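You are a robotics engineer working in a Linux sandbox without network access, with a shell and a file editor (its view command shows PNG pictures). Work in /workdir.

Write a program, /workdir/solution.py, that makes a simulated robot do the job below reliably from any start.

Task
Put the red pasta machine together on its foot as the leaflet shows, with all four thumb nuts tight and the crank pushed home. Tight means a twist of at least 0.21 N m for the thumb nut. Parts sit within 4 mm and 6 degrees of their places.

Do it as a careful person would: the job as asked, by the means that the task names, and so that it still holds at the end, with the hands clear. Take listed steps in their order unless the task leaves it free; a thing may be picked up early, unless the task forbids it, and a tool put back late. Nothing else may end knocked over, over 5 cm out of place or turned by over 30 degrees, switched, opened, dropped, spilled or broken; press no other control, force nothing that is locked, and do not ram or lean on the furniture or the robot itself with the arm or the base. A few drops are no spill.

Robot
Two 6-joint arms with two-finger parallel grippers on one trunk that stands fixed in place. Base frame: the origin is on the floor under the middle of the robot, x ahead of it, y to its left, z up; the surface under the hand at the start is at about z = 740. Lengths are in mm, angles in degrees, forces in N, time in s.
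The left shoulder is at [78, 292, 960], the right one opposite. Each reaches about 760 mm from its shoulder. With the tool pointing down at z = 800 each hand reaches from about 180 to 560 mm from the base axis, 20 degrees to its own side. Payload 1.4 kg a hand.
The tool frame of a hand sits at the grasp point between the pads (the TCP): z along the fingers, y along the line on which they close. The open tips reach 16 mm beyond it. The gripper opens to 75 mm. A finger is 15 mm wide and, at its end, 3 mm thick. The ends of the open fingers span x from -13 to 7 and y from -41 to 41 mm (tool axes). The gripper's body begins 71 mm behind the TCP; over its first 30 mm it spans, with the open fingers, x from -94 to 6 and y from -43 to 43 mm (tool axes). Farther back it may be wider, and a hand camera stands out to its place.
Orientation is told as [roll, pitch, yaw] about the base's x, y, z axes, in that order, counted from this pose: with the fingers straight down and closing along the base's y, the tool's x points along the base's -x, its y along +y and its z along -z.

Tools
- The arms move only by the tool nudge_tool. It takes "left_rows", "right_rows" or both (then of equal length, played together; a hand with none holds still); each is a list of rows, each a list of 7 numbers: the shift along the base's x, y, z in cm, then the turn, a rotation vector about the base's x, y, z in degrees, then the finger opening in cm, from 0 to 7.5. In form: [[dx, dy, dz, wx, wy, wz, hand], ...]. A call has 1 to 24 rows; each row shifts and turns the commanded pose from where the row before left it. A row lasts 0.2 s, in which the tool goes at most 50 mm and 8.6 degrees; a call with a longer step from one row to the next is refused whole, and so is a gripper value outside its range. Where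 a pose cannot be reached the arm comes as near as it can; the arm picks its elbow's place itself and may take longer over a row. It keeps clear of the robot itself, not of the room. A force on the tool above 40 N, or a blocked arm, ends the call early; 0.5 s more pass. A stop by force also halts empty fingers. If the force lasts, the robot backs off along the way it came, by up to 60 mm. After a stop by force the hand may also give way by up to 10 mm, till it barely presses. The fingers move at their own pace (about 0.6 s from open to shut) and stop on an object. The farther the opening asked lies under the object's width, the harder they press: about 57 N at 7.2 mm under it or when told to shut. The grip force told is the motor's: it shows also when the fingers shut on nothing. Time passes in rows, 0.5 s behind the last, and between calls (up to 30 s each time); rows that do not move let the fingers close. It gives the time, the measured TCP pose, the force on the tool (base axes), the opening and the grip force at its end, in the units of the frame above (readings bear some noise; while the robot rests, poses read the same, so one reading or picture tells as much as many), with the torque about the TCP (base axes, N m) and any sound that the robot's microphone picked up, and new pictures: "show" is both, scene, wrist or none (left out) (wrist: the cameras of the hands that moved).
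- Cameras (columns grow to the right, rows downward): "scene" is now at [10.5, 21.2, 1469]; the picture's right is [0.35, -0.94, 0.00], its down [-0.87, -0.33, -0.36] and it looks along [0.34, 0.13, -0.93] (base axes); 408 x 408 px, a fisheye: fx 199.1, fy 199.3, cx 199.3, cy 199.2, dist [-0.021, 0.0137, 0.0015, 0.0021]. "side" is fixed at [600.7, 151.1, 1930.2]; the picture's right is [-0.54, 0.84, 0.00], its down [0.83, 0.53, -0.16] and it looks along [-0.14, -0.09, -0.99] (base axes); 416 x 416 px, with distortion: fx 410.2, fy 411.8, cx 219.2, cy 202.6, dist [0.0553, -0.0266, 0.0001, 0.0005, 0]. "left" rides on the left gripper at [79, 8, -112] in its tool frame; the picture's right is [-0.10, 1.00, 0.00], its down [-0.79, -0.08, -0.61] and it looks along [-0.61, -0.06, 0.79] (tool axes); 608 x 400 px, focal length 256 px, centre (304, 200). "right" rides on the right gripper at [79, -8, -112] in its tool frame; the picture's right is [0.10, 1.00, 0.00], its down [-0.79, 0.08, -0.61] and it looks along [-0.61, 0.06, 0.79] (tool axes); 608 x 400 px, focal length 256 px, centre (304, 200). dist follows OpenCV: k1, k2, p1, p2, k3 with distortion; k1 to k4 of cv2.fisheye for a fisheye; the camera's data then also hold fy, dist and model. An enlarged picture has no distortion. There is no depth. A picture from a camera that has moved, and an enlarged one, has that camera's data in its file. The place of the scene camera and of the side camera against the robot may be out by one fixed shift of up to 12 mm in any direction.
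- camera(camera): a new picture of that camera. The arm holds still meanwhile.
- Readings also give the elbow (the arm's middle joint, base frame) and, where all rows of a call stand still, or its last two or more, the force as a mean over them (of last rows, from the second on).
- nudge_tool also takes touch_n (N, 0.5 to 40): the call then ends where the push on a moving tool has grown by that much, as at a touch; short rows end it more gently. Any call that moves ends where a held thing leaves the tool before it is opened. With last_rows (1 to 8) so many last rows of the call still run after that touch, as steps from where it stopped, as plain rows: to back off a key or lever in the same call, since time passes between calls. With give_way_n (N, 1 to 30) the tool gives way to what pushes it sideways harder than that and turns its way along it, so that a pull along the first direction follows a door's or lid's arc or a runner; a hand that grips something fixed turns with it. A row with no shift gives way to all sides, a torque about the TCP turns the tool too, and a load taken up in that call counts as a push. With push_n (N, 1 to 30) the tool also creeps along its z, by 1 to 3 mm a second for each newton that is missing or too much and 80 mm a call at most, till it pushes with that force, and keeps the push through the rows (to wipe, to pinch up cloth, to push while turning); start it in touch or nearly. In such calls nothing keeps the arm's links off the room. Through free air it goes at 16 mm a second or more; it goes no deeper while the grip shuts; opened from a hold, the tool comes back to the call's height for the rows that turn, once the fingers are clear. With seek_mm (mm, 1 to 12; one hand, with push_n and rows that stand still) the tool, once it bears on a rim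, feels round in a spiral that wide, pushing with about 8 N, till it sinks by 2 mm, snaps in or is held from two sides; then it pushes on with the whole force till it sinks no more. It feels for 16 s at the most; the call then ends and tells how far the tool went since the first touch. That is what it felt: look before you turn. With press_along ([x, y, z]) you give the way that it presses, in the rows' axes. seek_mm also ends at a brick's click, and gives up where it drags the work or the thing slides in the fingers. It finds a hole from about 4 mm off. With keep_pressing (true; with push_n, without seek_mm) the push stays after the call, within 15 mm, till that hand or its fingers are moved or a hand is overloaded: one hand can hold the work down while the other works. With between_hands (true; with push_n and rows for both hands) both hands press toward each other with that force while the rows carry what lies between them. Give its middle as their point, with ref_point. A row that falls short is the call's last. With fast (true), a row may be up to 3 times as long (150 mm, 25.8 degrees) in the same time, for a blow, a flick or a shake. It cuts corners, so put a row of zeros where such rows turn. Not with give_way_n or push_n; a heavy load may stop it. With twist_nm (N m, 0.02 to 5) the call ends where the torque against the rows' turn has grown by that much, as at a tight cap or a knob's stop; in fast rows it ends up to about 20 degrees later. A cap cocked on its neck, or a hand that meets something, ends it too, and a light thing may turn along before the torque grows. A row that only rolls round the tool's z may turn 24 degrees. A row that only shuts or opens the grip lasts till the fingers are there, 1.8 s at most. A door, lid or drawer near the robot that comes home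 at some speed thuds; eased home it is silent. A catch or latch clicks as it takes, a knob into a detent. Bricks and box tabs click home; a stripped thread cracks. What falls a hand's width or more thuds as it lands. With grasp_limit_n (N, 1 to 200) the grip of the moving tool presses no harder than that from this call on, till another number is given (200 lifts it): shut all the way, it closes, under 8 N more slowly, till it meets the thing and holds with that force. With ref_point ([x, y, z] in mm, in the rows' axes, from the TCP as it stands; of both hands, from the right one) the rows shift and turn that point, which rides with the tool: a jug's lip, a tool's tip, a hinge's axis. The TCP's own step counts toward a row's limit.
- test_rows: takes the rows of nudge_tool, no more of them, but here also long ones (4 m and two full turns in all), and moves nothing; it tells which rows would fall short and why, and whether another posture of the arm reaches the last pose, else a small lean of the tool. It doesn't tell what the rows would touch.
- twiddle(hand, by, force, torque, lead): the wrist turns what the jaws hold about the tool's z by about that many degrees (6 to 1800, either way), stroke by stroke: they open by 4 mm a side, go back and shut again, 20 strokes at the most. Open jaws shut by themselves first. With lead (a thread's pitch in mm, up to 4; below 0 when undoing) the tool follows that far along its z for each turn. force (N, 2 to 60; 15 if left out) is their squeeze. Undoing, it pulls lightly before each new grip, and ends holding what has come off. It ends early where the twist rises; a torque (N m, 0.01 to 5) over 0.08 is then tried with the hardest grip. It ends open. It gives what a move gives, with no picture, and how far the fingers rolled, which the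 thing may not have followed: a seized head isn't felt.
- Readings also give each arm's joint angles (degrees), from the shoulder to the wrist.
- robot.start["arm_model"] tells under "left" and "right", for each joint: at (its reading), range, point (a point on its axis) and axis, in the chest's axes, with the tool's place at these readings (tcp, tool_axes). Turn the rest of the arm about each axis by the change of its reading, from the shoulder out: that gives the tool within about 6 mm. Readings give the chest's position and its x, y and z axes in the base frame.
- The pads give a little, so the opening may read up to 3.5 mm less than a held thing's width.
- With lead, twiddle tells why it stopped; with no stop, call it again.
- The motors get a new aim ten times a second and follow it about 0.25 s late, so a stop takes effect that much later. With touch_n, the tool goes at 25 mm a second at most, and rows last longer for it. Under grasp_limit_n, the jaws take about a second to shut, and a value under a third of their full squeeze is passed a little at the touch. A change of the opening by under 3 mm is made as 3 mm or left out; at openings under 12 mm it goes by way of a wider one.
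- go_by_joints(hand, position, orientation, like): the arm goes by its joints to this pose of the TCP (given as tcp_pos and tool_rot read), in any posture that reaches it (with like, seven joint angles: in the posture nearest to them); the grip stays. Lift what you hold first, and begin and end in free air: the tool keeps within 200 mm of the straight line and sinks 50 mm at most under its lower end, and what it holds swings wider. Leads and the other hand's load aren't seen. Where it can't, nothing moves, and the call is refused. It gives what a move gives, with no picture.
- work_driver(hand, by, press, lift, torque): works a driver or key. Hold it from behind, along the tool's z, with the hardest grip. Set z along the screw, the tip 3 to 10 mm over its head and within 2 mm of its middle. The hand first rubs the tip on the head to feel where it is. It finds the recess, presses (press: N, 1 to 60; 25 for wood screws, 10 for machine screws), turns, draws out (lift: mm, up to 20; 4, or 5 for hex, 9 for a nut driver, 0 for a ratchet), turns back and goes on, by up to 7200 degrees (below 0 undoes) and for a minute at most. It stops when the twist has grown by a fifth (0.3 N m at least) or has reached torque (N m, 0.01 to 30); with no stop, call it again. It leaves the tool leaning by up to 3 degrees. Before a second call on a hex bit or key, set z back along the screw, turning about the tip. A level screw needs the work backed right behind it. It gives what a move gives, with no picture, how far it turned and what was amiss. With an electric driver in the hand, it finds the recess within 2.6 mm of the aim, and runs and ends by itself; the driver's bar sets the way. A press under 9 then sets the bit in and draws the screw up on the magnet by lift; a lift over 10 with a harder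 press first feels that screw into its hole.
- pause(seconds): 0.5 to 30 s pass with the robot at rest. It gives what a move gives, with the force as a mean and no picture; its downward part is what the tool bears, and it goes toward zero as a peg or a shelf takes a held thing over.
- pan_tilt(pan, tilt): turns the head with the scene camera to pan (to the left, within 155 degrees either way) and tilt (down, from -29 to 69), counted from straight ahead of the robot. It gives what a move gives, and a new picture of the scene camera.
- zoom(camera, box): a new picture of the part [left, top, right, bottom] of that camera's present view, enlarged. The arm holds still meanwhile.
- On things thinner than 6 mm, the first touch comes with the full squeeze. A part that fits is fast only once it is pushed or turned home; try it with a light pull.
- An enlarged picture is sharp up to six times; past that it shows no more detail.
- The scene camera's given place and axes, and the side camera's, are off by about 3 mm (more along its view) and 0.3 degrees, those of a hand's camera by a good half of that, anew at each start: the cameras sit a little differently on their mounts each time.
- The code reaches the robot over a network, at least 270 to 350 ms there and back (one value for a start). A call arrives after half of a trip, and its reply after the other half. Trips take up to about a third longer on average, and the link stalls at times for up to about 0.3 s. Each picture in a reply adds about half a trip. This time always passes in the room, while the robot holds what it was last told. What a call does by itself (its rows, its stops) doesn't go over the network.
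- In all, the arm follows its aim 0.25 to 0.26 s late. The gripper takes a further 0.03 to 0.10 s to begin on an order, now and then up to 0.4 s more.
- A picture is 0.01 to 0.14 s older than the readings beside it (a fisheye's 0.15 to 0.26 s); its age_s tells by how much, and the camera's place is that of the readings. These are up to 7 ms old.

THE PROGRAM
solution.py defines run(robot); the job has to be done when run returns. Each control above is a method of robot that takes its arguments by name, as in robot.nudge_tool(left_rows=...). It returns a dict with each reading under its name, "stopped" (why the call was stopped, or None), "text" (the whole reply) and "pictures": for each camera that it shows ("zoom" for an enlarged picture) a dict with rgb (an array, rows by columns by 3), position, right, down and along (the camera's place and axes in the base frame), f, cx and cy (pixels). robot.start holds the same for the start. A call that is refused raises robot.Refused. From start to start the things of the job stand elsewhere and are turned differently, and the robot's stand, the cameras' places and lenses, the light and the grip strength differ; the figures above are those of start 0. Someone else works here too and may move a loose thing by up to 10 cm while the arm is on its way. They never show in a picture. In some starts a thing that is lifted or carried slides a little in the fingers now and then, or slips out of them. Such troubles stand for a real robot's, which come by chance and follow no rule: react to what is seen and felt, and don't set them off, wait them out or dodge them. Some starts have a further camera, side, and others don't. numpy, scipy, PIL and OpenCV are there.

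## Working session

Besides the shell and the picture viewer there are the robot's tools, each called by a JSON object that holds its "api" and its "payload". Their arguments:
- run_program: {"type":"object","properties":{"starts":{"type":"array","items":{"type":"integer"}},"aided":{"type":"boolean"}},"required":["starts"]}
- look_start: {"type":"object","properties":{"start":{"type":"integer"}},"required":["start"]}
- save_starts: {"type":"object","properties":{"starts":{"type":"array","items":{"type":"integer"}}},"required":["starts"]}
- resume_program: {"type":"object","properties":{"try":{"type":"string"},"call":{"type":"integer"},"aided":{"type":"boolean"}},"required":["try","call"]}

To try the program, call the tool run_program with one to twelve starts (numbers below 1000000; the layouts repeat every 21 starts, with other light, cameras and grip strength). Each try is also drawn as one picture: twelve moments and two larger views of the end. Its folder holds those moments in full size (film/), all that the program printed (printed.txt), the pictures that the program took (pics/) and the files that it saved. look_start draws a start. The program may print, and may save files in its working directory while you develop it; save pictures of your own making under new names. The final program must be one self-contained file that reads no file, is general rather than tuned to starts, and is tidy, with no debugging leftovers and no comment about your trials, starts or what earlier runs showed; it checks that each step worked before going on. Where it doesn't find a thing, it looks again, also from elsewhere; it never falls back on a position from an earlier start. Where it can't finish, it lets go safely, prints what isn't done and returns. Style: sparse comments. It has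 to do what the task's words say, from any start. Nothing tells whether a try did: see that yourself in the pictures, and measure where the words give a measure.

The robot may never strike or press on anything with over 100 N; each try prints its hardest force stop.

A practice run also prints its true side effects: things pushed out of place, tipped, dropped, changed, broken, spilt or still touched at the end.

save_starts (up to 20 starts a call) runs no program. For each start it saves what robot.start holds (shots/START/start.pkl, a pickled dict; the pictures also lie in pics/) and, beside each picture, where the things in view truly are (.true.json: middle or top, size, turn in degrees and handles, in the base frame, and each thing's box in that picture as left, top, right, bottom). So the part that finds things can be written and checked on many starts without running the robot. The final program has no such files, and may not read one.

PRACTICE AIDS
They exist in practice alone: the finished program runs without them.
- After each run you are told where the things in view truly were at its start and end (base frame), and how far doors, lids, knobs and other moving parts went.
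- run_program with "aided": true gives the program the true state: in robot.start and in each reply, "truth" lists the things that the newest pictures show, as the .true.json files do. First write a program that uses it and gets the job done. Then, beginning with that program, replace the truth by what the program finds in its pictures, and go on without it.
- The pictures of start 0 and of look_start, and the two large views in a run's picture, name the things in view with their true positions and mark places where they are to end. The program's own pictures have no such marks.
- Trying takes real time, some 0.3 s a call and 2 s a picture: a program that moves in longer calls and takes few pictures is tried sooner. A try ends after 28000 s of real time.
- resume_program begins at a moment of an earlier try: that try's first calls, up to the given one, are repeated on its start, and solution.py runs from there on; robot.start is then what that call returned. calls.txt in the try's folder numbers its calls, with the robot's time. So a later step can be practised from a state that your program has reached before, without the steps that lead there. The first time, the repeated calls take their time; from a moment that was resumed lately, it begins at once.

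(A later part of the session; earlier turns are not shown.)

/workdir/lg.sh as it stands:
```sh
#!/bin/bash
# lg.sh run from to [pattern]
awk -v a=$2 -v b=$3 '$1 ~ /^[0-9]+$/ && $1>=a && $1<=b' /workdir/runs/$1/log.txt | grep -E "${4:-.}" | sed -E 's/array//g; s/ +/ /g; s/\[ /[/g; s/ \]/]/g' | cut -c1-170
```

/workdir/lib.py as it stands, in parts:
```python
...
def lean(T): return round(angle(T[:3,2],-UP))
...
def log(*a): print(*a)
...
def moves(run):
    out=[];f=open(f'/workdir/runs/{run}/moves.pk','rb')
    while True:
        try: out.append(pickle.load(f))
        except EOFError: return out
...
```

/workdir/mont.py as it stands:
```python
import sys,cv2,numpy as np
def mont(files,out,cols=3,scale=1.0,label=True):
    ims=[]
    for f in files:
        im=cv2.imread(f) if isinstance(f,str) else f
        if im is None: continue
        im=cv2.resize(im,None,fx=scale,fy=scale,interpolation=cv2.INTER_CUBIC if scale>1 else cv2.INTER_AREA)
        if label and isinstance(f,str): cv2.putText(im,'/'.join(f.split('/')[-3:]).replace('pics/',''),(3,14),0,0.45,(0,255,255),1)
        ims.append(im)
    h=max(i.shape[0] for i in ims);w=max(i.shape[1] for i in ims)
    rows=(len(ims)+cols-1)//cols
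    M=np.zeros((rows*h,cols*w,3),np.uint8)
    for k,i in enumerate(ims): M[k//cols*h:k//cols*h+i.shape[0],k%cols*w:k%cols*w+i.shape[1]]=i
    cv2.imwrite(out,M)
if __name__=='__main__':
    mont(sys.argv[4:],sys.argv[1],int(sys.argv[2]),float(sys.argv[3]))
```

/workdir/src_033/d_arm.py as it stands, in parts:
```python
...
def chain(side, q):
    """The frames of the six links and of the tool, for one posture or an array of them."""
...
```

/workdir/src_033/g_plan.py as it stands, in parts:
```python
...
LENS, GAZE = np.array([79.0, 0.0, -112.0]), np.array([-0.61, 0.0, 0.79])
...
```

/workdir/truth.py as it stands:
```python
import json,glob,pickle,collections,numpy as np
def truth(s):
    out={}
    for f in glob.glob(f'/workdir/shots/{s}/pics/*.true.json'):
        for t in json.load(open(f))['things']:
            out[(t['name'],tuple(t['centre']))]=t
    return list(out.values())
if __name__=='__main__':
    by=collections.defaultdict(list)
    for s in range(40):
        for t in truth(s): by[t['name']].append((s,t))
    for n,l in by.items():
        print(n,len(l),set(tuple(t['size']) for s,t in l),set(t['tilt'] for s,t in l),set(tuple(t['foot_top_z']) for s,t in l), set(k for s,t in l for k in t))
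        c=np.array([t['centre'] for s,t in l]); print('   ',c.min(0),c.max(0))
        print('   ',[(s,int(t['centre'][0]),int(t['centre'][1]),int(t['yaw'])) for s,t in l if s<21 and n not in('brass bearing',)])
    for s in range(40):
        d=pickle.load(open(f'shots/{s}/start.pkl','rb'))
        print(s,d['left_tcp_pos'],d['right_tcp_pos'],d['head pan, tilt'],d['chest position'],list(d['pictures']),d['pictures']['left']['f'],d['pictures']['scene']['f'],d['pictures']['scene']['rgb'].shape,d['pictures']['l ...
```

```bash
cd /workdir && sed -n 140,345p src/d_arm.py
```

```text
        return jacobian(self.side, q + self.error[:6], point - self.error[6:9])

    def note_joints(self, q):
        moved = np.abs(q - self.q)
        fade = np.r_[np.ones(15), np.exp(-moved.max() / 25) * np.ones(6)]
        noise = np.r_[np.zeros(15), 0.15 ** 2 * (1 - fade[15:] ** 2) + 0.1 ** 2 * np.minimum(moved / 0.5, 1) + 0.02 ** 2]
        self.error = self.error * fade
        self.error_cov = self.error_cov * np.outer(fade, fade) + np.diag(noise)
        self.q = q
        self.carry()

    def carry(self):
        if self.held:
            self.held.place = self.tool() @ self.in_hand

    def sensitivity(self, place_of, point):
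        """How each part of the error moves a point that rides with place_of(error)."""
        now = place_of(self.error)
        return lever(point - now[:3, 3]) @ np.array([offset(place_of(self.error + 0.01 * e), now) / 0.01 for e in np.eye(21)]).T

    def doubt(self, point):
        """The covariance of the camera's place, told at a point."""
        slope = self.sensitivity(lambda error: self.camera(error=error), point)
        return slope @ self.error_cov @ slope.T

    def learn(self, place_of, seen, point, information, floor=(0.3, 0.1)):
        """Takes in that place_of(error) was measured as seen; information holds for a twist about point."""
        information = np.linalg.solve(np.eye(6) + information * np.repeat(floor, 3) ** 2, information)
        prior = self.error
        for _ in range(3):
            slope, motion = self.sensitivity(place_of, point), seen @ inv(place_of(self.error))
            gain = self.error_cov @ slope.T @ np.linalg.solve(information @ slope @ self.error_cov @ slope.T + np.eye(6), information)
            self.error = prior + gain @ (twist_at(motion, point) + slope @ (self.error - prior))
        self.error_cov = self.error_cov - gain @ slope @ self.error_cov
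        self.error_cov = (self.error_cov + self.error_cov.T) / 2
        self.carry()

    def band(self, q):
        """How far a joint's aim has to lead before it moves."""
        links = chain(self.side, q)
        load = sum(w * norm((apply(links[k], at) - links[1][:3, 3])[:2]) for k, at, w in LINK_WEIGHTS) / 1000
        return np.array([0.45, 0.17 * (load + 0.3 * self.weight), 1.0, 1.3, 1.02, 0.97]) + self.extra_band

    def rest_aim(self, q, wrench=None, point=(0, 0, 0)):
        """The aim that holds the arm and its load at q, exerting a wrench (N, N m) at a point of the tool."""
        tool = chain(self.side, q)[6]
        lead = 0 if wrench is None else torques(self.side, q, apply(tool, point), wrench)
        if self.held:
            middle = apply(tool @ self.in_hand, self.held.shape.middle)
            lead = lead + torques(self.side, q, middle, np.r_[self.weight * UP, 0, 0, 0])
        return q + self.bias + lead / STIFFNESS

    def send(self, aims, openings=None, **options):
        """Plays joint aims, one a row, cut into rows that the robot takes."""
        rows, ends, last, pace = [], [], self.command, 3 if options.get('fast') else 1
        for i, aim in enumerate(aims):
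            self.opening = float(np.clip(self.opening if openings is None else openings[i], 0, 75))
            goal = chain(self.side, np.clip(aim, JOINT_LOW, JOINT_HIGH))[6]
            step = offset(goal, last)
            for left in range(int(max(norm(step[:3]) / 49, norm(step[3:]) / 8.4) / pace) + 1, 0, -1):
                row = (offset(goal, last) / left / ROW_UNITS).round(2) * (i == 0 or np.any(aim != aims[i - 1]))
                last = nudged(last, row * ROW_UNITS)
                rows.append([*map(float, row), round(self.opening / 10, 2)])
                ends.append(last)
        self.calls += 1
        self.parked = False
        for i in range(0, len(rows), 24):
            reply = self.robot.nudge_tool(**{self.name + '_rows': rows[i:i + 24]}, **options)
            self.take(reply, ends[i:i + 24][-1])
            if reply['stopped']:
                raise (Slipped if 'left the tool' in reply['stopped'] else Trouble)(reply['stopped'])
            if 'out of reach' in reply['text']:
                self.command = self.read_tool(reply)
                self.reset_command()
                raise Trouble('out of reach')

    def take(self, reply, command):
        tool = self.read_tool(reply)
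        self.command, self.adrift = (tool, True) if reply['stopped'] else (command, self.adrift)
        self.width, self.force = reply[self.name + '_gripper_width'], np.array(reply[self.name + '_contact_force'])
        self.torque = np.array(reply[self.name + '_wrist_torque'])
        self.note_joints(refined(self.side, np.delete(reply[self.name + '_joint angles'], 2), 0.04, tool))

    def reset_command(self):
        """Rows are relative, so their errors add up and a stop leaves the command unknown: an absolute move sets it anew."""
        q = np.clip(self.rest_aim(self.q), JOINT_LOW + 1, JOINT_HIGH - 1)
        tool, self.calls = chain(self.side, q)[6], 0
        angles = Rotation.from_matrix(tool[:3, :3] @ DOWN).as_euler('xyz', degrees=True)
        q0 = self.q  # DEBUG
        try:
            self.take(self.robot.go_by_joints(hand=self.name, position=tool[:3, 3].tolist(), orientation=angles.tolist(),
                                              like=np.insert(q, 2, 0).tolist()), tool)
            self.adrift = False
            log('   reset moved', self.q - q0)  # DEBUG
        except self.robot.Refused:
            pass

    def leads(self, path, least):
        """For each waypoint, the way that each joint is being driven: -1, 0 or 1."""
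        reached, way, ways = self.q.copy(), np.zeros(6), []
        for i, q in enumerate(path):
            ahead = path[min(i + 2, len(path) - 1)] - reached
            turning = (np.abs(ahead) > least) & (np.sign(ahead) == np.sign(q - reached))
            way = np.where(turning, np.sign(ahead), way)
            reached = np.where((q - reached) * way > 0, q, reached)
            ways.append(way)
        return np.array(ways)

    def follow(self, path, opening=None, free=True):
        """Runs through joint waypoints, one a row. In free air it learns from where the joints come to rest."""
        start, ways = self.q, self.leads(path, self.LEAST_STEP)
        aims = [self.rest_aim(q) + way * self.band(q) for q, way in zip(path, ways)]
        aims += aims[-1:] * 2 + [self.rest_aim(path[-1])]
        self.send(aims, None if opening is None else [opening] * len(aims))
        if free:
            short = np.clip(path[-1] - self.q, -1.2, 1.2)
            driven = (ways[-1] != 0) & ((np.abs(self.q - start) > 0.25) | (short * ways[-1] > 0.3))
            self.bias = np.clip(self.bias + 0.25 * short * driven, -1.2, 1.2)
            self.extra_band = np.clip(self.extra_band + 0.1 * short * ways[-1] * driven, -0.5, 1.2)

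    def stride(self, legs, lead=0.0, **options):
        """Runs briskly through legs of joint waypoints, each of which begins by setting the fingers."""
        path, openings = [self.q], [self.opening]
        for waypoints, opening in legs:
            path += [path[-1], *waypoints, waypoints[-1]]
            openings += [opening] * (len(waypoints) + 2)
        aims = [self.rest_aim(q) + way * self.band(q) for q, way in zip(path, self.leads(path, self.LEAST_STEP))]
        aims = aims[:-2] + [aims[-1] + lead] * 2 + [self.rest_aim(path[-1])]
        self.send(aims, openings + openings[-1:], fast=True, **options)

    def pressing(self, path, wrenches, point):
        """The aims for joint waypoints in contact. Small moves are left to the shoulder and to the wrenches."""
        shoulder = np.arange(6) == 1
        ways = self.leads(path, np.where(shoulder, 0.15, 0.8))
        ways *= shoulder | (np.abs(np.diff([self.q, *path], axis=0)) > 0.03)
        return [self.rest_aim(q, w, point) + way * self.band(q) for q, w, way in zip(path, wrenches, ways)]

    def press(self, path, wrenches, point):
        aims = self.pressing(path, wrenches, point)
        self.send(aims + aims[-1:] + [self.rest_aim(path[-1])])

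    def pulse(self, step, free=True):
        """Steps some joints a little, while their friction holds the others."""
        start, way = self.q, np.sign(step)
        rest = self.rest_aim(start + step)
        self.send([rest + way * self.band(start) + sum((way == w) * self.pulse_leads[w] for w in BOTH)] * 3 + [rest])
        short = np.clip(start + step - self.q, -1, 1) + 0.15 * way * (np.abs(self.q - start) < 0.05)
        log('     pulse', step, 'got', self.q - start)  # DEBUG
        for w in BOTH if free else ():
            self.pulse_leads[w] = np.clip(self.pulse_leads[w] + 0.75 * short * (way == w), -1.5, 1.5)

    def sinking(self, depth, point):
        """The step of the shoulder alone that lowers a point of the tool."""
        return (np.arange(6) == 1) * -depth / self.jacobian(apply(self.tool(), point))[2, 1]

    def dip(self, depth, point, push):
        """Makes such a step with the wrist braced by a push."""
        step = self.sinking(depth, point)
        braced = self.rest_aim(self.q + step, np.r_[-push * UP, 0, 0, 0], point)
        lead = np.sign(step) * self.band(self.q) + (step != 0) * self.pulse_leads[1]
        self.send([braced + lead] * 3 + [self.rest_aim(self.q + step)])

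    def correction(self, goal, point, weights, later=()):
        """The joint steps that best take the tool to a goal at a point, and the weighted miss without them.

        The joints named in later make their step afterwards, till the tool is there."""
        miss, slope = weights @ twist_at(goal @ inv(self.tool()), point), weights @ self.jacobian(point)
        noise, options = norm(slope, axis=0) * self.STEP_NOISE, []
        noise[list(later)] = 0
        for used in itertools.product(*[(True,) if j in later else (False, True) for j in range(6)]):
            used = np.array(used)
            part = slope * used
            step = np.linalg.solve(part.T @ part + np.diag(0.05 * noise ** 2 + 1e-6), part.T @ miss)
            options.append((np.hypot(norm(miss - part @ step), norm(noise[used] * np.hypot(1, step[used] / 2))), step * used))
        return min(options, key=lambda o: o[0])[1], options[0][0]

    def trim(self, goal, point, weights, pulses=3):
        for _ in range(pulses):
            step, miss = self.correction(goal, point, weights)
            if miss < 1 or not step.any():
                break
            self.pulse(step)

    def sweep(self, a, b, stride=40.0):
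        """Joint waypoints from a to b, at most a stride apart at the tool."""
        tools = chain(self.side, np.linspace(a, b, 9))[6]
        steps = np.array([offset(m, n) for m, n in zip(tools[1:], tools)])
        count = int(8 * max(norm(steps[:, :3], axis=1).max(), 5.5 * norm(steps[:, 3:], axis=1).max()) / stride) + 1
        return list(np.linspace(a, b, count + 1)[1:])

    def line(self, goal, stride=15.0):
        """Joint waypoints along the straight line to a tool pose."""
        start = self.tool()
        step = offset(goal, start)
        count = int(max(norm(step[:3]), 4 * norm(step[3:])) / stride) + 1
        path = self.joints(np.array([nudged(start, step * (i + 1) / count) for i in range(count)]))
        if slack(path[-1]) < -1:
            raise Trouble('out of reach')
        return list(path if np.isfinite(path).all() else np.linspace(self.q, path[-1], count + 1)[1:])

    def grip(self, opening, force=200):
        self.send([self.rest_aim(self.q)] * 2, [opening] * 2, grasp_limit_n=force)

    def gripper(self, tool=None, width=None):
        tool, width = self.tool() if tool is None else tool, self.width if width is None else width
        return [(FINGERS[s], tool @ pose(EYE, (0, s * width / 2, 0))) for s in BOTH] + [(RAIL, tool)]
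```

```bash
cd /workdir && sed -n 60,239p src/e_view.py; grep -n "def note" -A22 dev.py | head -70
```

```text
    """A picture without distortion, the place it was taken from, and balls that stand for the arms in its way."""

    def __init__(self, picture, place):
        self.place, self.f, self.rgb = place, picture['f'], picture['rgb']
        self.centre, self.size = np.array([picture['cx'], picture['cy']]) - 0.5, np.array(self.rgb.shape[1::-1])
        self.tone = cv2.GaussianBlur(np.sqrt(self.rgb.astype(np.float32) / 255), (0, 0), 0.7)
        self.like = self.hidden = None
        self.balls = np.zeros((0, 4))

    @property
    def eye(self):
        return self.place[:3, 3]

    def pixels(self, points):
        local = (points - self.eye) @ self.place[:3, :3]
        return self.f * local[..., :2] / local[..., 2:].clip(5) + self.centre

    def rays(self, pixels):
        return unit(np.insert((np.asarray(pixels) - self.centre) / self.f, 2, 1, -1)) @ self.place[:3, :3].T

    def ground(self, pixels, z=TABLE_Z):
        rays = self.rays(pixels)
        return self.eye + rays * (z - self.eye[2]) / np.minimum(rays[..., 2:], -0.02)

    def inside(self, pixels, margin=3):
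        return ((pixels > margin) & (pixels < self.size - 1 - margin)).all(-1)

    def scale(self, point):
        return self.f / max((point - self.eye) @ self.place[:3, 2], 20)

    def open_to(self, points, screens):
        """Which of the points nothing covers."""
        far, rays, to = norm(points - self.eye, axis=1), unit(points - self.eye), self.balls[:, :3] - self.eye
        along = rays @ to.T
        shaded = (np.sum(to * to, 1) - along ** 2 < self.balls[:, 3] ** 2) & (along < far[:, None])
        return ~shaded.any(1) & (depth_along(screens, self.eye, rays) > far - 0.6)

    def shows(self, body, screens, share=0.25):
        points = apply(body[1], body[0].at)
        return np.mean(self.inside(self.pixels(points)) & self.open_to(points, screens)) > share

    def edges(self, bodies, screens=()):
        """The points on the bodies' edges that can be seen: place, pixel, normal in the picture and length in pixels."""
        found = []
        for shape, place in bodies:
            to = apply(inv(place), self.eye) - shape.at
            a, b = np.sum(to * shape.n1, 1) > 0, np.sum(to * shape.n2, 1) > 0
            i = np.where(shape.crease, a | b, a != b)
            found.append(np.c_[apply(place, shape.at[i]), (shape.tangent * shape.length[:, None])[i] @ place[:3, :3].T])
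        points, spans = np.hsplit(np.vstack(found), 2)
        pixels = self.pixels(points)
        along = self.pixels(points + spans) - pixels
        i = np.flatnonzero(self.inside(pixels) & (norm(along, axis=1) > 0.1))
        i = i[self.open_to(points[i], [*bodies, *screens])]
        return points[i], pixels[i], unit(along[i])[:, ::-1] * (1, -1), norm(along[i], axis=1)

    def steps_near(self, pixels, normals, reach):
        """The three strongest steps in colour across each edge point: how far off, and how sure."""
        across, tangents = np.arange(-reach - 1, reach + 2)[:, None], normals[:, None, ::-1] * (-1, 1)
        colour = 0
        for k in (-1.5, 0, 1.5):
            at = (pixels[:, None] + normals[:, None] * across + k * tangents).astype(np.float32)
            colour = colour + cv2.remap(self.tone, at, None, cv2.INTER_LINEAR, borderMode=cv2.BORDER_REPLICATE) / 3
        g = norm(colour[:, 2:] - colour[:, :-2], axis=2)
        tops = np.where((g[:, 1:-1] > g[:, 2:]) & (g[:, 1:-1] >= g[:, :-2]), g[:, 1:-1], 0)
        j = np.argsort(-tops, 1)[:, :3]
        a, b, c, top = (np.take_along_axis(m, j + k, 1) for m, k in ((g, 0), (g, 1), (g, 2), (tops, 0)))
        return j + 1 - reach + np.clip(0.5 * (a - c) / (a - 2 * b + c - 1e-9), -0.5, 0.5), top ** 2 / (top ** 2 + 0.03 ** 2)

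    def measure(self, bodies, screens, pivot, reach):
        """Per edge point: the steps near it, how it shifts with a twist about pivot, and its length in pixels."""
        points, pixels, normals, lengths = self.edges(bodies, screens)
        if len(points) < 6:
            return np.zeros((0, 13))
        local = apply(inv(self.place), points)
        slope = np.c_[normals, -np.sum(normals * local[:, :2], 1) / local[:, 2]] * self.f / local[:, 2:] @ self.place[:3, :3].T
        return np.c_[(*self.steps_near(pixels, normals, reach), slope, np.radians(np.cross(points - pivot, slope)), lengths)]

    def fit(self, bodies, covariance, screens=(), start=np.eye(4), reaches=(12, 7, 4, 4), partner=None):
        """The rigid motion that lays the bodies' edges on the picture's; covariance holds about the first one's middle."""
        centre = apply(bodies[0][1], bodies[0][0].middle)
        prior, motion, views = np.linalg.inv(covariance), start, [self] + [partner] * bool(partner)
        for reach in reaches:
            pivot = apply(motion, centre)
            found = [view.measure([(s, motion @ p) for s, p in bodies], screens, pivot, reach) for view in views]
            off, sure, slope, lengths = np.hsplit(np.vstack(found), (3, 6, 12))
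            if not len(off):
                return Fit(motion, centre, np.zeros((6, 6)), 0.0, 0)
            so_far, step, share = np.r_[pivot - centre, rotvec(motion)], np.zeros(6), np.minimum(lengths[:, 0] / 8, 1)
            for sigma in np.geomspace(reach / 2, max(0.8, reach / 6), 6):
                weights = sure * np.exp(-0.5 * ((off - (slope @ step)[:, None]) / sigma) ** 2)
                weights /= weights.sum(1, keepdims=True) + 0.1
                information = slope.T @ (slope * (weights.sum(1) * share)[:, None]) / sigma ** 2
                pull = slope.T @ (np.sum(weights * off, 1) * share) / sigma ** 2
                step = np.linalg.solve(information + prior, pull - prior @ so_far)
            motion = nudged(motion, step, pivot)
        lengths = np.concatenate([rows[:, 12] * (self.scale(centre) / view.scale(centre)) ** 0.7 for rows, view in zip(found, views)])
        return Fit(motion, centre, information, np.average(weights.sum(1), weights=lengths), lengths.sum())

    def colour_fit(self, body, screens):
        """How much of a body shows its colours, less what doesn't (mm2)."""
        shape, place = body
        pixels = self.pixels(apply(place, shape.corners))
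        low, high = pixels.min(0).clip(0, self.size - 1), pixels.max(0).clip(0, self.size - 1)
        step = max(1.0, np.sqrt(np.prod(high - low) / 2500))
        pixels = np.mgrid[low[0]:high[0]:step, low[1]:high[1]:step].reshape(2, -1).T
        rays = self.rays(pixels)
        depth, material = shape.cast(apply(inv(place), self.eye), rays @ place[:3, :3])
        i = np.flatnonzero(np.isfinite(depth))
        i = i[self.open_to(self.eye + rays[i] * depth[i, None], screens)]
        x, y = np.int32(pixels[i] + 0.5).T
        area = (step / self.scale(apply(place, shape.middle))) ** 2
        return area * sum(self.like[m][y, x][material[i] == m].sum() for m in shape.materials)

    def classify(self):
        """Works out, per material, how well each pixel shows it: from -1 to 1."""
        blank = self.rgb.max(2) == 0
        self.hidden = blank.astype(np.uint8)
        if self.like:
            return self
        logs = np.log(cv2.GaussianBlur(self.rgb.astype(np.float32), (0, 0), 0.8) + 4)
        features = [logs[..., 0] - logs[..., 1], logs[..., 2] - logs[..., 1], logs[..., 1]]
        red, blue, light = few = np.array([f[::5, ::5].ravel() for f in features])
        green = few[:, (red < 0.02) & (2 * red + blue < -0.15) & (blue < 0.1) & (light > 3.6)]
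        table = np.median(green, 1) if green.shape[1] > 200 else np.float32((-0.12, -0.13, 4.5))
        odds = {}
        for material, numbers in COLOURS.items():
            off = sum(((f - (t + m)) / s) ** 2 for f, t, m, s in zip(features, table, numbers[::2], numbers[1::2]))
            odds[material] = (1 + off / 8) ** -5 / float(np.prod(numbers[1::2]))
        half = sum(odds.values()) / 2
        self.like = {material: np.where(blank, 0, p / half - 1) for material, p in odds.items()}
        self.like[MIRROR] = np.maximum(self.like[PALE], -0.3 * self.like[RED])
        return self

    def paint(self, canvas, body, value=None, k=1.0, shift=0.0):
        """Draws a body in its materials' numbers, or in one value."""
        shape, place = body
        eye = apply(inv(place), self.eye)
        for piece in sorted(shape.pieces, key=lambda p: -norm((p.low + p.high) / 2 - eye)):
            corners = apply(place, piece.corners)
            ahead = (corners - self.eye) @ self.place[:3, 2] - 5
            if ahead.max() < 0:
                continue
            if ahead.min() < 0:
                i, j = np.nonzero((ahead[:, None] > 0) & (ahead < 0))
                cuts = corners[i] + (corners[j] - corners[i]) * np.c_[ahead[i] / (ahead[i] - ahead[j])]
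                corners = np.vstack([corners[ahead > 0], cuts])
            outline = np.int32((self.pixels(corners) * k + shift).clip(-1e5, 1e5) * 16)
            cv2.fillConvexPoly(canvas, cv2.convexHull(outline), piece.material if value is None else value, cv2.LINE_8, 4)

    def hide(self, bodies):
        """What these bodies cover tells nothing about anything else."""
        canvas = np.zeros_like(self.hidden)
        for body in bodies:
            self.paint(canvas, body, 1)
        self.hidden |= cv2.dilate(canvas, np.ones((3, 3), np.uint8))

    def match(self, shape, places, reach):
        """Slides the shape's colours over the picture by up to reach mm, from each of the places.

        Gives per place the area that agrees (mm2), its share of the part in view, that part's share and the shift."""
        middle = apply(places[0], shape.middle)
        scale, at = self.scale(middle), self.pixels(middle)
        k = min(1.0, 70 / (shape.radius * scale))
        spans = [np.abs(self.pixels(apply(p, shape.corners)) - at).max() for p in places[::len(places) // 6 + 1]]
        half, slide = min(int(max(spans) * k * 1.15) + 3, 250), int(reach * scale * k)
        warp, size = np.c_[np.eye(2) * k, half + slide - at * k], (2 * (half + slide) + 1,) * 2
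        seen = 1 - cv2.warpAffine(self.hidden, warp, size, flags=cv2.INTER_NEAREST, borderValue=1)
        window = np.dstack([cv2.warpAffine(self.like[m], warp, size) * seen - 0.08 * (1 - seen) for m in shape.materials])
        results = []
        for place in places:
            canvas = np.full((6 * half + 3,) * 2, ANY, np.uint8)
            self.paint(canvas, (shape, place), None, 3 * k, 3 * (half - at * k) + 1)
            canvas = canvas[1::3, 1::3]
            template = np.float32(canvas[..., None] == shape.materials)
            _, best, _, (x, y) = cv2.minMaxLoc(cv2.matchTemplate(np.float32(window), template, cv2.TM_CCORR))
            shown, whole = np.sum(seen[y:y + 2 * half + 1, x:x + 2 * half + 1][canvas != ANY]) + 1, template.sum() + 1
            results.append((best / (k * scale) ** 2, (best + 0.08 * (whole - shown)) / shown, shown / whole,
                            (np.array([x, y]) - slide) / k))
        return results
38:def note(self, view, tag, fit, bodies, screens):
39-    log('    ', tag, fit.twist, 'q %.2f n %d' % (fit.quality, fit.count))
40-    overlay(view, tag, [([(s, fit.motion @ p) for s, p in bodies], (255, 255, 0))], screens)
41-    dump(view, tag, bodies=bodies, screens=screens, motion=fit.motion)
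42:def note_sighting(self, view, thing, seen, screens):
43-    log('     spot', [(offset(s.place, thing.place), 'agree %.2f q %.2f shown %.2f' % (s.agreement, s.quality, s.shown)) for s in seen[:1]])
44-    overlay(view, 'spot', [([(thing.shape, s.place)], (255, 255, 0)) for s in seen[:1]] or [([thing.body()], (0, 0, 255))], screens)
45-    dump(view, 'spot', bodies=[thing.body()], screens=screens, motion=seen[0].place @ inv(thing.place) if seen else np.eye(4))
46-Eyes.note, Eyes.note_sighting = note, note_sighting
47:def note_look(self, arm):
48-    if SETUP.get('looks'):
49-        overlay(self.look(arm, apply(arm.tool(), [(0, -20, 16), (0, 20, 16), (-30, 0, 30)]), 12), 'look', [([t.body() for t in self.bench.things if t.kind == 'scraper'], (255, 255, 0))], arm.gripper())
50-Eyes.note_look = note_look
51-_send = Arm.send
52-def send(self, aims, *a, **k):
53-    q0 = self.q
54-    try: return _send(self, aims, *a, **k)
55-    finally:
56-        import inspect; fr = inspect.currentframe().f_back
57-        with open('moves.pk', 'ab') as f: pickle.dump(dict(n=CLOCK['n'], side=self.side, q0=q0, aims=np.array(aims), q=self.q, by=fr.f_code.co_name, free=fr.f_locals.get('free'), held=self.held.kind if self.held else None, in_hand=self.in_hand, force=self.force, error=self.error, torque=getattr(self, 'torque', None)), f)
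58-Arm.send = send
59-def named():
60-    d = {('shape', k): v for k, v in SHAPES.items()}; d.update({('finger', k): v for k, v in FINGERS.items()}); d['rail', 0] = RAIL
61-    d.update({('class', k): v for k, v in globals().items() if isinstance(v, type) and v.__module__ == Job.__module__}); return d
62-def save(path, what):
63-    ids = {id(v): k for k, v in named().items()}
64-    class P(pickle.Pickler):
65-        def persistent_id(s, o): return ('robot', 0) if isinstance(o, Counted) else ('none', 0) if isinstance(o, Sighting) else ('dict', 0) if isinstance(o, dict) and any(isinstance(v, Grasps) for v in o.values()) else ids.get(id(o))
66-    with open(path, 'wb') as f: P(f).dump(what)
67-def restore(path, robot=None):
68-    d = named(); d['robot', 0] = robot; d['none', 0] = None; d['dict', 0] = {}
69-    class U(pickle.Unpickler):
```

```bash
cd /workdir && export OMP_NUM_THREADS=1 OPENBLAS_NUM_THREADS=1; cat > t_gaze.py <<'E'
from lib import *
import re
rows=[]
for run in sorted(os.listdir('runs')):
    if not os.path.exists(f'runs/{run}/moves.pk') or not os.path.exists(f'runs/{run}/log.txt') or int(run[:3])<18: continue
    try: M=moves(run)
    except Exception as e: continue
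    L=open(f'runs/{run}/log.txt').read().splitlines()
    cur=None
    for l in L:
        p=l.split()
        if len(p)<4 or not p[0].isdigit(): continue
        n=int(p[0])
        if p[2]=='==' : cur=None; kind=' '.join(p[3:5]) if p[4]=='frame' else p[3]
        if p[2]=='goal': cur=dict(run=run,kind=kind,n=n,ends=0,sinks=0,ok=True); rows.append(cur)
        if cur and p[2]=='sink':
            cur['sinks']+=p[3]!='0'
            if 'g' not in cur:
                m=[m for m in M if m['n']==n and m['held']]
                if m:
                    T=chain(m[0]['side'],m[0]['q'])[6]; cur['g']=(T[:3,:3]@GAZE)[2]; cur['elbow']=m[0]['q'][2]; cur['lean']=lean(T)
        if cur and p[2]=='ended': cur['ends']+=1
        if cur and p[2]=='TROUBLE': cur['ok']=False; cur['why']=l[20:60]; cur=None
for kind in ('yoke','dial frame','crank frame','hopper','roller','scraper','bearing','chute','crank'):
    R=[r for r in rows if r['kind']==kind and 'g' in r]
    print(kind,len(R))
    for lo,hi in ((-1.1,-.9),(-.9,-.75),(-.75,-.6),(-.6,-.45),(-.45,-.3),(-.3,1)):
        S=[r for r in R if lo<=r['g']<hi]
        if S: print('   gaze',lo,hi,'n',len(S),'attempts %.1f'%np.mean([r['ends'] for r in S]),'stirs %.1f'%np.mean([r['sinks'] for r in S]),'failed',sum(not r['ok'] for r in S),'elbow %.0f'%np.mean([r['elbow'] for r in S]))
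print([(r['run'],r['n'],round(r['g'],2),round(r['elbow']),r['lean'],r['ends'],r['sinks']) for r in rows if r['kind']=='yoke' and 'g' in r and (r['g']>-.6 or r['ends']>1)])
E
python t_gaze.py
```

```text
yoke 52
   gaze -0.6 -0.45 n 33 attempts 1.5 stirs 2.1 failed 4 elbow 57
   gaze -0.45 -0.3 n 12 attempts 1.8 stirs 2.1 failed 2 elbow 55
   gaze -0.3 1 n 7 attempts 1.4 stirs 2.4 failed 1 elbow 57
dial frame 37
   gaze -0.75 -0.6 n 1 attempts 1.0 stirs 1.0 failed 0 elbow 60
   gaze -0.6 -0.45 n 27 attempts 0.9 stirs 0.9 failed 0 elbow 54
   gaze -0.45 -0.3 n 8 attempts 1.0 stirs 0.9 failed 0 elbow 50
   gaze -0.3 1 n 1 attempts 1.0 stirs 0.0 failed 0 elbow 57
crank frame 39
   gaze -0.6 -0.45 n 22 attempts 1.0 stirs 1.0 failed 1 elbow 53
   gaze -0.45 -0.3 n 15 attempts 0.9 stirs 1.0 failed 1 elbow 56
   gaze -0.3 1 n 2 attempts 1.0 stirs 0.5 failed 0 elbow 74
hopper 13
   gaze -0.6 -0.45 n 12 attempts 1.2 stirs 0.9 failed 1 elbow 59
   gaze -0.45 -0.3 n 1 attempts 1.0 stirs 2.0 failed 0 elbow 75
roller 37
   gaze -0.9 -0.75 n 4 attempts 1.5 stirs 0.5 failed 0 elbow 61
   gaze -0.75 -0.6 n 16 attempts 0.9 stirs 0.8 failed 1 elbow 68
   gaze -0.6 -0.45 n 16 attempts 1.1 stirs 1.1 failed 2 elbow 68
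   gaze -0.45 -0.3 n 1 attempts 1.0 stirs 0.0 failed 0 elbow 58
scraper 43
   gaze -0.75 -0.6 n 4 attempts 1.5 stirs 1.0 failed 0 elbow 62
   gaze -0.6 -0.45 n 10 attempts 2.1 stirs 2.9 failed 2 elbow 52
   gaze -0.45 -0.3 n 18 attempts 1.7 stirs 1.5 failed 1 elbow 54
   gaze -0.3 1 n 11 attempts 0.9 stirs 1.5 failed 3 elbow 49
bearing 49
   gaze -0.75 -0.6 n 9 attempts 1.4 stirs 0.9 failed 0 elbow 61
   gaze -0.6 -0.45 n 14 attempts 1.1 stirs 0.0 failed 2 elbow 61
   gaze -0.45 -0.3 n 12 attempts 1.2 stirs 0.4 failed 1 elbow 64
   gaze -0.3 1 n 14 attempts 1.3 stirs 0.7 failed 1 elbow 63
chute 24
   gaze -0.9 -0.75 n 2 attempts 1.0 stirs 0.0 failed 0 elbow 53
   gaze -0.75 -0.6 n 2 attempts 1.0 stirs 0.0 failed 0 elbow 42
   gaze -0.6 -0.45 n 4 attempts 1.2 stirs 1.8 failed 0 elbow 44
   gaze -0.45 -0.3 n 15 attempts 0.9 stirs 0.1 failed 2 elbow 43
   gaze -0.3 1 n 1 attempts 0.0 stirs 2.0 failed 0 elbow 46
crank 22
   gaze -1.1 -0.9 n 11 attempts 1.0 stirs 0.1 failed 0 elbow 60
   gaze -0.9 -0.75 n 6 attempts 1.0 stirs 0.0 failed 0 elbow 77
   gaze -0.75 -0.6 n 2 attempts 1.0 stirs 0.5 failed 0 elbow 143
   gaze -0.45 -0.3 n 3 attempts 3.7 stirs 2.0 failed 1 elbow 58
[('019_start20', 483, np.float64(-0.31), 39, 34, 1, 1), ('019_start20', 514, np.float64(-0.6), 53, 16, 1, 0), ('020_start0', 292, np.float64(-0.52), 72, 21, 1, 0), ('020_start0', 314, np.float64(-0.44), 47, 26, 1, 0), ('020_start0', 339, np.float64(-0.44), 45, 26, 1, 0), ('020_start16', 221, np.float64(-0.4), 47, 29, 1, 0), ('020_start16', 269, np.float64(-0.55), 62, 19, 1, 0), ('020_start19', 223, np.float64(-0.31), 50, 35, 1, 0), ('021_start28', 544, np.float64(-0.53), 55, 20, 5, 9), ('021_start28', 602, np.float64(-0.58), 63, 17, 1, 2), ('021_start30', 603, np.float64(-0.57), 68, 18, 5, 10), ('021_start30',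 666, np.float64(-0.56), 78, 19, 5, 14), ('021_start30', 752, np.float64(-0.57), 51, 18, 1, 1), ('021_start30', 777, np.float64(-0.39), 53, 29, 1, 0), ('021_start41', 452, np.float64(-0.28), 47, 36, 4, 6), ('021_start41', 512, np.float64(-0.59), 56, 16, 1, 0), ('022_start43', 146, np.float64(-0.59), 42, 16, 1, 1), ('022_start43', 170, np.float64(-0.47), 60, 24, 1, 0), ('022_start44', 184, np.float64(-0.3), 99, 35, 3, 4), ('022_start54', 147, np.float64(-0.25), 53, 38, 1, 1), ('022_start54', 184, np.float64(-0.44), 57, 26, 2, 2), ('023_start64', 181, np.float64(-0.59), 44, 16, 1, 1), ('023_start64', 210, np.float64(-0.46), 63, 25, 1, 0), ('023_start70', 165, np.float64(-0.54), 51, 19, 1, 1), ('023_start70', 189, np.float64(-0.54), 51, 20, 1, 1), ('024_start23', 638, np.float64(-0.58), 64, 17, 1, 1), ('024_start23', 682, np.float64(-0.43), 48, 27, 2, 5), ('024_start27', 591, np.float64(-0.54), 62, 20, 1, 1), ('024_start27', 630, np.float64(-0.51), 34, 22, 1, 2), ('024_start33', 638, np.float64(-0.25), 53, 38, 1, 2), ('024_start33', 663, np.float64(-0.56), 61, 18, 3, 6), ('025_start31', 573, np.float64(-0.54), 63, 20, 1, 0), ('025_start31', 595, np.float64(-0.55), 51, 19, 1, 0), ('025_start42', 588, np.float64(-0.55), 42, 19, 1, 0), ('025_start42', 611, np.float64(-0.54), 70, 19, 1, 0), ('031_start67', 487, np.float64(-0.05), 64, 50, 1, 2), ('031_start67', 530, np.float64(-0.56), 50, 18, 1, 2), ('031_start68', 548, np.float64(-0.53), 69, 20, 3, 5), ('031_start68', 590, np.float64(-0.57), 50, 18, 1, 1), ('031_start71', 532, np.float64(-0.26), 40, 37, 1, 2), ('031_start71', 555, np.float64(-0.55), 52, 19, 1, 1), ('031_start72', 392, np.float64(-0.56), 66, 18, 1, 0), ('031_start72', 418, np.float64(-0.41), 50, 28, 1, 1), ('033_start76', 410, np.float64(-0.33), 69, 33, 1, 0), ('033_start76',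 436, np.float64(-0.25), 106, 38, 1, 0), ('033_start77', 451, np.float64(-0.56), 66, 18, 1, 1), ('033_start77', 475, np.float64(-0.3), 56, 35, 6, 12), ('033_start77', 576, np.float64(-0.46), 49, 25, 0, 0), ('033_start78', 428, np.float64(-0.21), 38, 40, 1, 4), ('033_start78', 477, np.float64(-0.49), 56, 23, 1, 1), ('033_start79', 526, np.float64(-0.52), 54, 21, 2, 7), ('033_start79', 583, np.float64(-0.55), 64, 19, 1, 2)]
```

```bash
cd /workdir && for a in "021_start28 544 602" "021_start30 603 752" "021_start41 452 512" "022_start44 184 260" "024_start33 663 720" "031_start68 548 590" "033_start79 526 583" "024_start23 682 720"; do set -- $a; echo "== $1"; ./lg.sh $1 $2 $3 'ended|sink|TROUBLE' | cut -c1-75 | awk '{$1="";$2="";print}' | head -16; done
```

```text
== 021_start28
  sink 0 at [-1.68 -0.39 40.7 0.6 -0.06 0.15] stop 37.5 [-1.7 -0.3
  sink 1 at [-0.74 0.74 40.53 0.47 -0.02 0.22] stop 37.2 [-0.8 -1.7
  sink 2 at [-1.35 -0.49 40.72 0.28 0.23 0.14] stop 37.0 [1.3 0.8 1
  ended at [-1.12 -0.52 41.07 0.25 0.19 0.23] aside 0.0
  sink 0 at [-1.14 -0.85 40.9 0.03 0.48 -0.21] stop 37.5 [-0.4 -0.9
  sink 1 at [-7.35 0.09 40.68 0.37 1.07 0.15] stop 37.4 [-2.8 -2.3
  sink 2 at [-1.57 1.43 41.03 0.61 -0.02 0.05] stop 37.2 [-0.5 -1.6
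  ended at [-2.97 2.5 42.52 1.62 0.29 0.67] aside 0.0
  sink 0 at [-0.76 -0.7 41.9 -0.12 -0.34 -0.22] stop 37.5 [1.9 1. 1
  sink 1 at [-0.93 -0.39 41.69 -0.12 -0.11 -0.11] stop 38.4 [0.8 1.
  sink 2 at [-1.72 1.77 41.41 0.59 0.31 0.07] stop 38.2 [0.7 1.4 0.
  ended at [-2.9 2.9 41.67 1.67 1.14 0.34] aside -0.0
  sink 0 at [-0.39 0.21 41.85 -0.17 -0.78 0.39] stop 37.5 [1.2 -0.2
  sink 1 at [0.14 -1.11 41.5 -0.19 -0.41 0.24] stop 38.4 [1.3 0. 2.
  sink 2 at [-0.3 -0.95 41.35 -0.06 -0.24 0.26] stop 38.0 [-1.4 -1.
  ended at [-0.97 0.58 41.81 0.12 -0.38 0.47] aside -0.0
== 021_start30
  sink 0 at [-1.47 -0.78 39.58 -0.62 2.13 -0.22] stop 37.5 [-0.7 -0
  sink 1 at [-5.25 -0.1 40.24 0.19 0.84 -0.04] stop 36.1 [1.6 0.5 0
  sink 2 at [2.79 1.6 41.53 0.36 -0.83 -0.05] stop 36.7 [-1.3 -0.1
  ended at [4.45 1.15 41.98 -0.29 -0.17 0.07] aside 0.0
  sink 0 at [-2.33 -0.24 41. -0.15 0.11 0.09] stop 37.5 [0.9 0.4 3.
  sink 1 at [-2.13 -0.79 40.89 -0.16 0.16 0.] stop 37.5 [-0.5 0. 0.
  sink 2 at [-0.52 1.5 41.34 0.1 -0.11 0.21] stop 37.4 [-1.2 0.4 0.
  ended at [-0.13 1.04 41.59 0.12 0.14 0.03] aside -0.0
  sink 0 at [-0.47 -1.17 41.33 -0.3 0.12 -0.13] stop 37.5 [0.4 0.3
  sink 1 at [-0.46 2.01 41.47 0.55 0.14 0.18] stop 37.8 [-1. 0.1 -1
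  sink 2 at [-3.76 0.34 40.87 0.15 0.75 0.12] stop 38.0 [0. 0.7 1.1
  ended at [-4.59 1.38 41.26 -0.35 0.82 0.18] aside -0.0
  sink 0 at [-1.93 -1.25 40.59 0.37 0.59 -0.07] stop 37.5 [-1. 0.7
  sink 1 at [0.96 1.13 41.42 0.37 -0.22 0.15] stop 37.1 [1.5 1. 0.2
  sink 2 at [4.58 2.24 41.98 0.25 -1.09 0.22] stop 37.9 [-0.3 -0.5
  ended at [4.78 1.18 42.7 -0.29 -0.89 0.09] aside -0.0
== 021_start41
  sink 0 at [-0.73 1.03 42.33 -0.3 0.02 0.03] stop 37.5 [3. -3.9 4.2
  sink 1 at [-0.76 0.5 42.17 -0.28 0.03 -0.02] stop 38.8 [0.5 -0.7 1
  sink 2 at [0.61 -0.47 32.39 -0.1 0.25 0.03] stop 38.7 [1. -0.6 -2.
  sink 0 at [1.6 0.26 2.19 -0.14 0.09 0.3] stop 4.4 [2.5 -4.3 2.8]
  sink 0 at [1.23 -0.56 2.52 -0.5 -0.35 0.26] stop -2.5 [-0.1 -1.4 0
  ended at [-1.63 -1.24 2.65 -0.4 -0.07 -0.25] aside -0.0
  sink 0 at [-0.17 0.72 42.48 -0.93 0.54 -0.05] stop 37.5 [1.2 -1.4
  sink 1 at [0.13 -1.02 41.86 -0.63 0.14 -0.08] stop 39.0 [-2.8 2.5
  sink 2 at [0.48 -1.81 33.41 -0.31 0.09 -0.03] stop 38.4 [2.7 -2.3
  sink 0 at [1.45 -1.12 2.82 -0.3 -0.24 0.18] stop 5.4 [0.8 -1.1 0.4
  sink 0 at [1.74 -0.95 2.62 -0.33 -0.26 0.25] stop -2.5 [2.2 -0.9 1
  ended at [-1.68 -1.72 2.62 -0.28 -0.02 -0.37] aside 0.0
  sink 0 at [-1.39 2.15 42.69 -0.73 -0.2 0.19] stop 37.5 [-0.8 1.7 0
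  sink 1 at [0.73 -0.84 32.99 -0.23 0.34 0.05] stop 39.2 [0.6 -0.3 -
  sink 0 at [0.86 -0.99 3.03 -0.39 -0.25 0.19] stop 5.0 [1.8 -1.2 -0
  sink 0 at [1.07 -0.72 2.65 -0.43 -0.24 0.24] stop -2.5 [3.5 -3.4 3
== 022_start44
  sink 0 at [4.39 2.5 41.25 1.02 -0.52 0.28] stop 37.5 [0.3 0.4 3.6]
  sink 1 at [2.33 1.29 41.49 0.45 -0.41 0.14] stop 37.7 [1. 0.8 -0.3
  sink 2 at [2.4 1.9 41.23 0.67 -0.41 0.23] stop 38.0 [-0.3 -0.1 -0.
  ended at [2.06 3.18 41.78 0.56 -0.59 0.39] aside 0.0
  sink 0 at [4.69 0.87 41.49 -0. -0.52 -0.03] stop 37.5 [-0.2 0.5 2.
  sink 1 at [2.27 0.01 41.73 0.14 -0.42 -0.02] stop 38.0 [1.2 0. 0.5
  sink 2 at [2.28 4.01 41.58 0.6 -0.47 0.52] stop 38.2 [1.2 0.4 1.4]
  ended at [2.42 4.12 41.75 0.63 -0.48 0.54] aside -0.0
  sink 0 at [-0.67 -1.41 33.6 -0.35 0.21 -0.07] stop 37.5 [-0.3 -0.3
  sink 0 at [-1.64 -0.83 2.59 -0.32 0.3 0.02] stop 5.6 [-1. 0.8 -2.5
  sink 0 at [-0.26 -0.19 0.78 -0.31 0.15 0.04] stop -2.5 [-1. 0.8 1.
  ended at [1.68 -0.41 -0.03 -0.17 -0.18 0.05] aside -0.0
== 024_start33
  sink 0 at [-0.84 -0.12 42.02 0.67 0.9 -0.08] stop 37.5 [2.4 -2. 3
  sink 1 at [-2.46 0.46 42.42 -0.05 0.46 -0.01] stop 38.5 [2.2 0. -
  sink 2 at [-0.55 1.14 42.51 0.22 0.04 0.09] stop 38.9 [-0.4 0.7 -
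  ended at [0.92 2.27 41.58 -0.9 -0.32 0.48] aside -0.0
  sink 0 at [-0.83 1.07 41.4 0.54 0.27 0.03] stop 37.5 [2.9 -1.3 4.
  sink 1 at [1.13 0.77 40.78 0.3 -0.38 0.06] stop 37.9 [-0.5 0.2 -1
  sink 2 at [1.24 0.79 39.96 0.01 -0.31 0.18] stop 37.3 [0.8 -0.9 -
  ended at [1.73 0.45 39.58 -0.33 -0.02 0.] aside -0.0
  sink 0 at [-1.84 -0.4 42.09 0.46 0.52 -0.37] stop 37.5 [0. -0.2 2
  sink 1 at [-0.18 0.84 42.28 0.3 -0.23 -0.15] stop 38.6 [-0.7 0.4
  sink 2 at [0.51 1.69 31.84 0.36 0.62 0.05] stop 38.8 [0.2 -0.5 -2
  sink 0 at [0.02 1.2 1.12 0.19 0.32 -0.] stop 3.8 [1.9 -0.7 1.6]
  ended at [0.39 0.35 1.27 -1.07 0.5 0.04] aside -0.0
== 031_start68
  sink 0 at [-1.97 -0.89 40.77 -0.22 0.87 0.04] stop 37.5 [0.5 0.5
  sink 1 at [-4.01 1.07 40.96 0.42 0.79 0.31] stop 37.3 [1.9 1.6 -0
  sink 2 at [0.45 0.27 40.72 0.1 -0.11 0.08] stop 37.5 [1.9 0.5 -0.
  ended at [-0.03 0.21 41.54 0.2 -0.55 0.19] aside 0.0
  sink 0 at [-0.71 -0.77 40.73 -0.4 0.62 0.02] stop 37.5 [1.4 0.7 2
  sink 1 at [-3.54 1.84 40.66 0.47 0.66 0.3] stop 37.2 [0.8 -0.7 -0
  sink 2 at [1.88 3.34 41.49 0.64 -0.48 0.23] stop 37.2 [0. -0.3 0.
  ended at [1.05 3.16 42.57 0.45 -0.34 0.41] aside -0.0
  sink 0 at [-3.46 -1.21 41.35 -0.24 0.53 0.07] stop 37.5 [0. 0.4 2
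  sink 1 at [0.1 0.68 33.11 -0.3 0.46 0.08] stop 37.8 [0.5 0.5 -1.2
  sink 0 at [0.76 -0.57 0.7 -0.27 0.29 -0.07] stop 5.1 [2.7 2.3 -0.
  ended at [1.55 -0.32 -0.53 -0.36 -0.59 -0.18] aside -0.0
== 033_start79
  sink 0 at [-1.48 0.54 41.8 -0.25 -0.08 0.2] stop 37.5 [0.3 -0.2 0
  sink 1 at [-0.25 1.88 41.84 0.37 -0.16 0.15] stop 38.3 [0.3 0.1 0
  sink 2 at [3.05 -0.97 38.66 -0.4 -0.61 -0.16] stop 38.3 [2.4 1.4
  sink 0 at [4.55 0.57 20.64 0.24 -1.69 -0.18] stop 10.7 [-1.3 -0.9
  sink 1 at [4.79 -0.57 20.78 0.01 -1.09 -0.29] stop 17.1 [-1.2 -0.
  sink 2 at [5.22 -1.38 20.89 0.02 -1.06 -0.29] stop 17.3 [1.9 1. 1
  ended at [1.7 -0.62 21.92 -0.11 -1.47 -0.53] aside -0.0
  sink 0 at [0.65 -0.34 42.41 -0.63 0.73 -0.23] stop 37.5 [-3.3 -1.
  sink 1 at [-5.01 1.04 43.02 0.59 0.6 0.12] stop 38.9 [0.6 -0.9 0.
  sink 2 at [3.17 -0.39 34.38 -0.16 -0.08 -0.35] stop 39.5 [4.8 4.
  sink 0 at [3.89 2.27 11.71 0.38 -1.09 -0.12] stop 6.4 [1.4 0.7 -0
  sink 1 at [3.86 1.51 4.13 0.09 -0.45 -0.21] stop 8.2 [-1.7 -2. -3
  sink 0 at [4.69 1.8 3.95 0.59 -1.27 -0.23] stop -2.5 [-1.9 -2. -0
  ended at [2.41 -0.06 2.57 1.33 -2. -0.04] aside -0.0
== 024_start23
  sink 0 at [-1.91 -2.16 40.17 0.63 1.09 0.04] stop 37.5 [0.9 1.4 0
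  sink 1 at [0.39 5.38 40.94 1.21 -0.22 0.55] stop 36.7 [4.6 2.9 2.
  sink 2 at [1.94 3.69 41.25 0.76 -0.56 0.29] stop 37.4 [0. 0.4 1.9
  ended at [-0.67 5.49 41.84 1.1 -0.23 0.74] aside -0.0
  sink 0 at [0.12 -1.7 41.06 0.16 -0.26 -0.13] stop 37.5 [3.8 3.6 5
  sink 1 at [0.79 -1.14 40.97 0.14 -0.18 -0.13] stop 37.6 [-3.3 -2.
  sink 2 at [4.04 1.07 33.68 -0.08 -0.47 -0.05] stop 37.5 [-2.5 -2.
  sink 0 at [5.44 0.59 8.18 0.18 -1.36 -0.18] stop 5.7 [-0.2 -0.2 -
  sink 1 at [5.31 0.44 0.98 -0.09 -0.9 -0.2] stop 4.7 [0. 0. -0.7]
  ended at [1.71 1.1 1.43 0.78 -1.76 0.48] aside 0.0
```

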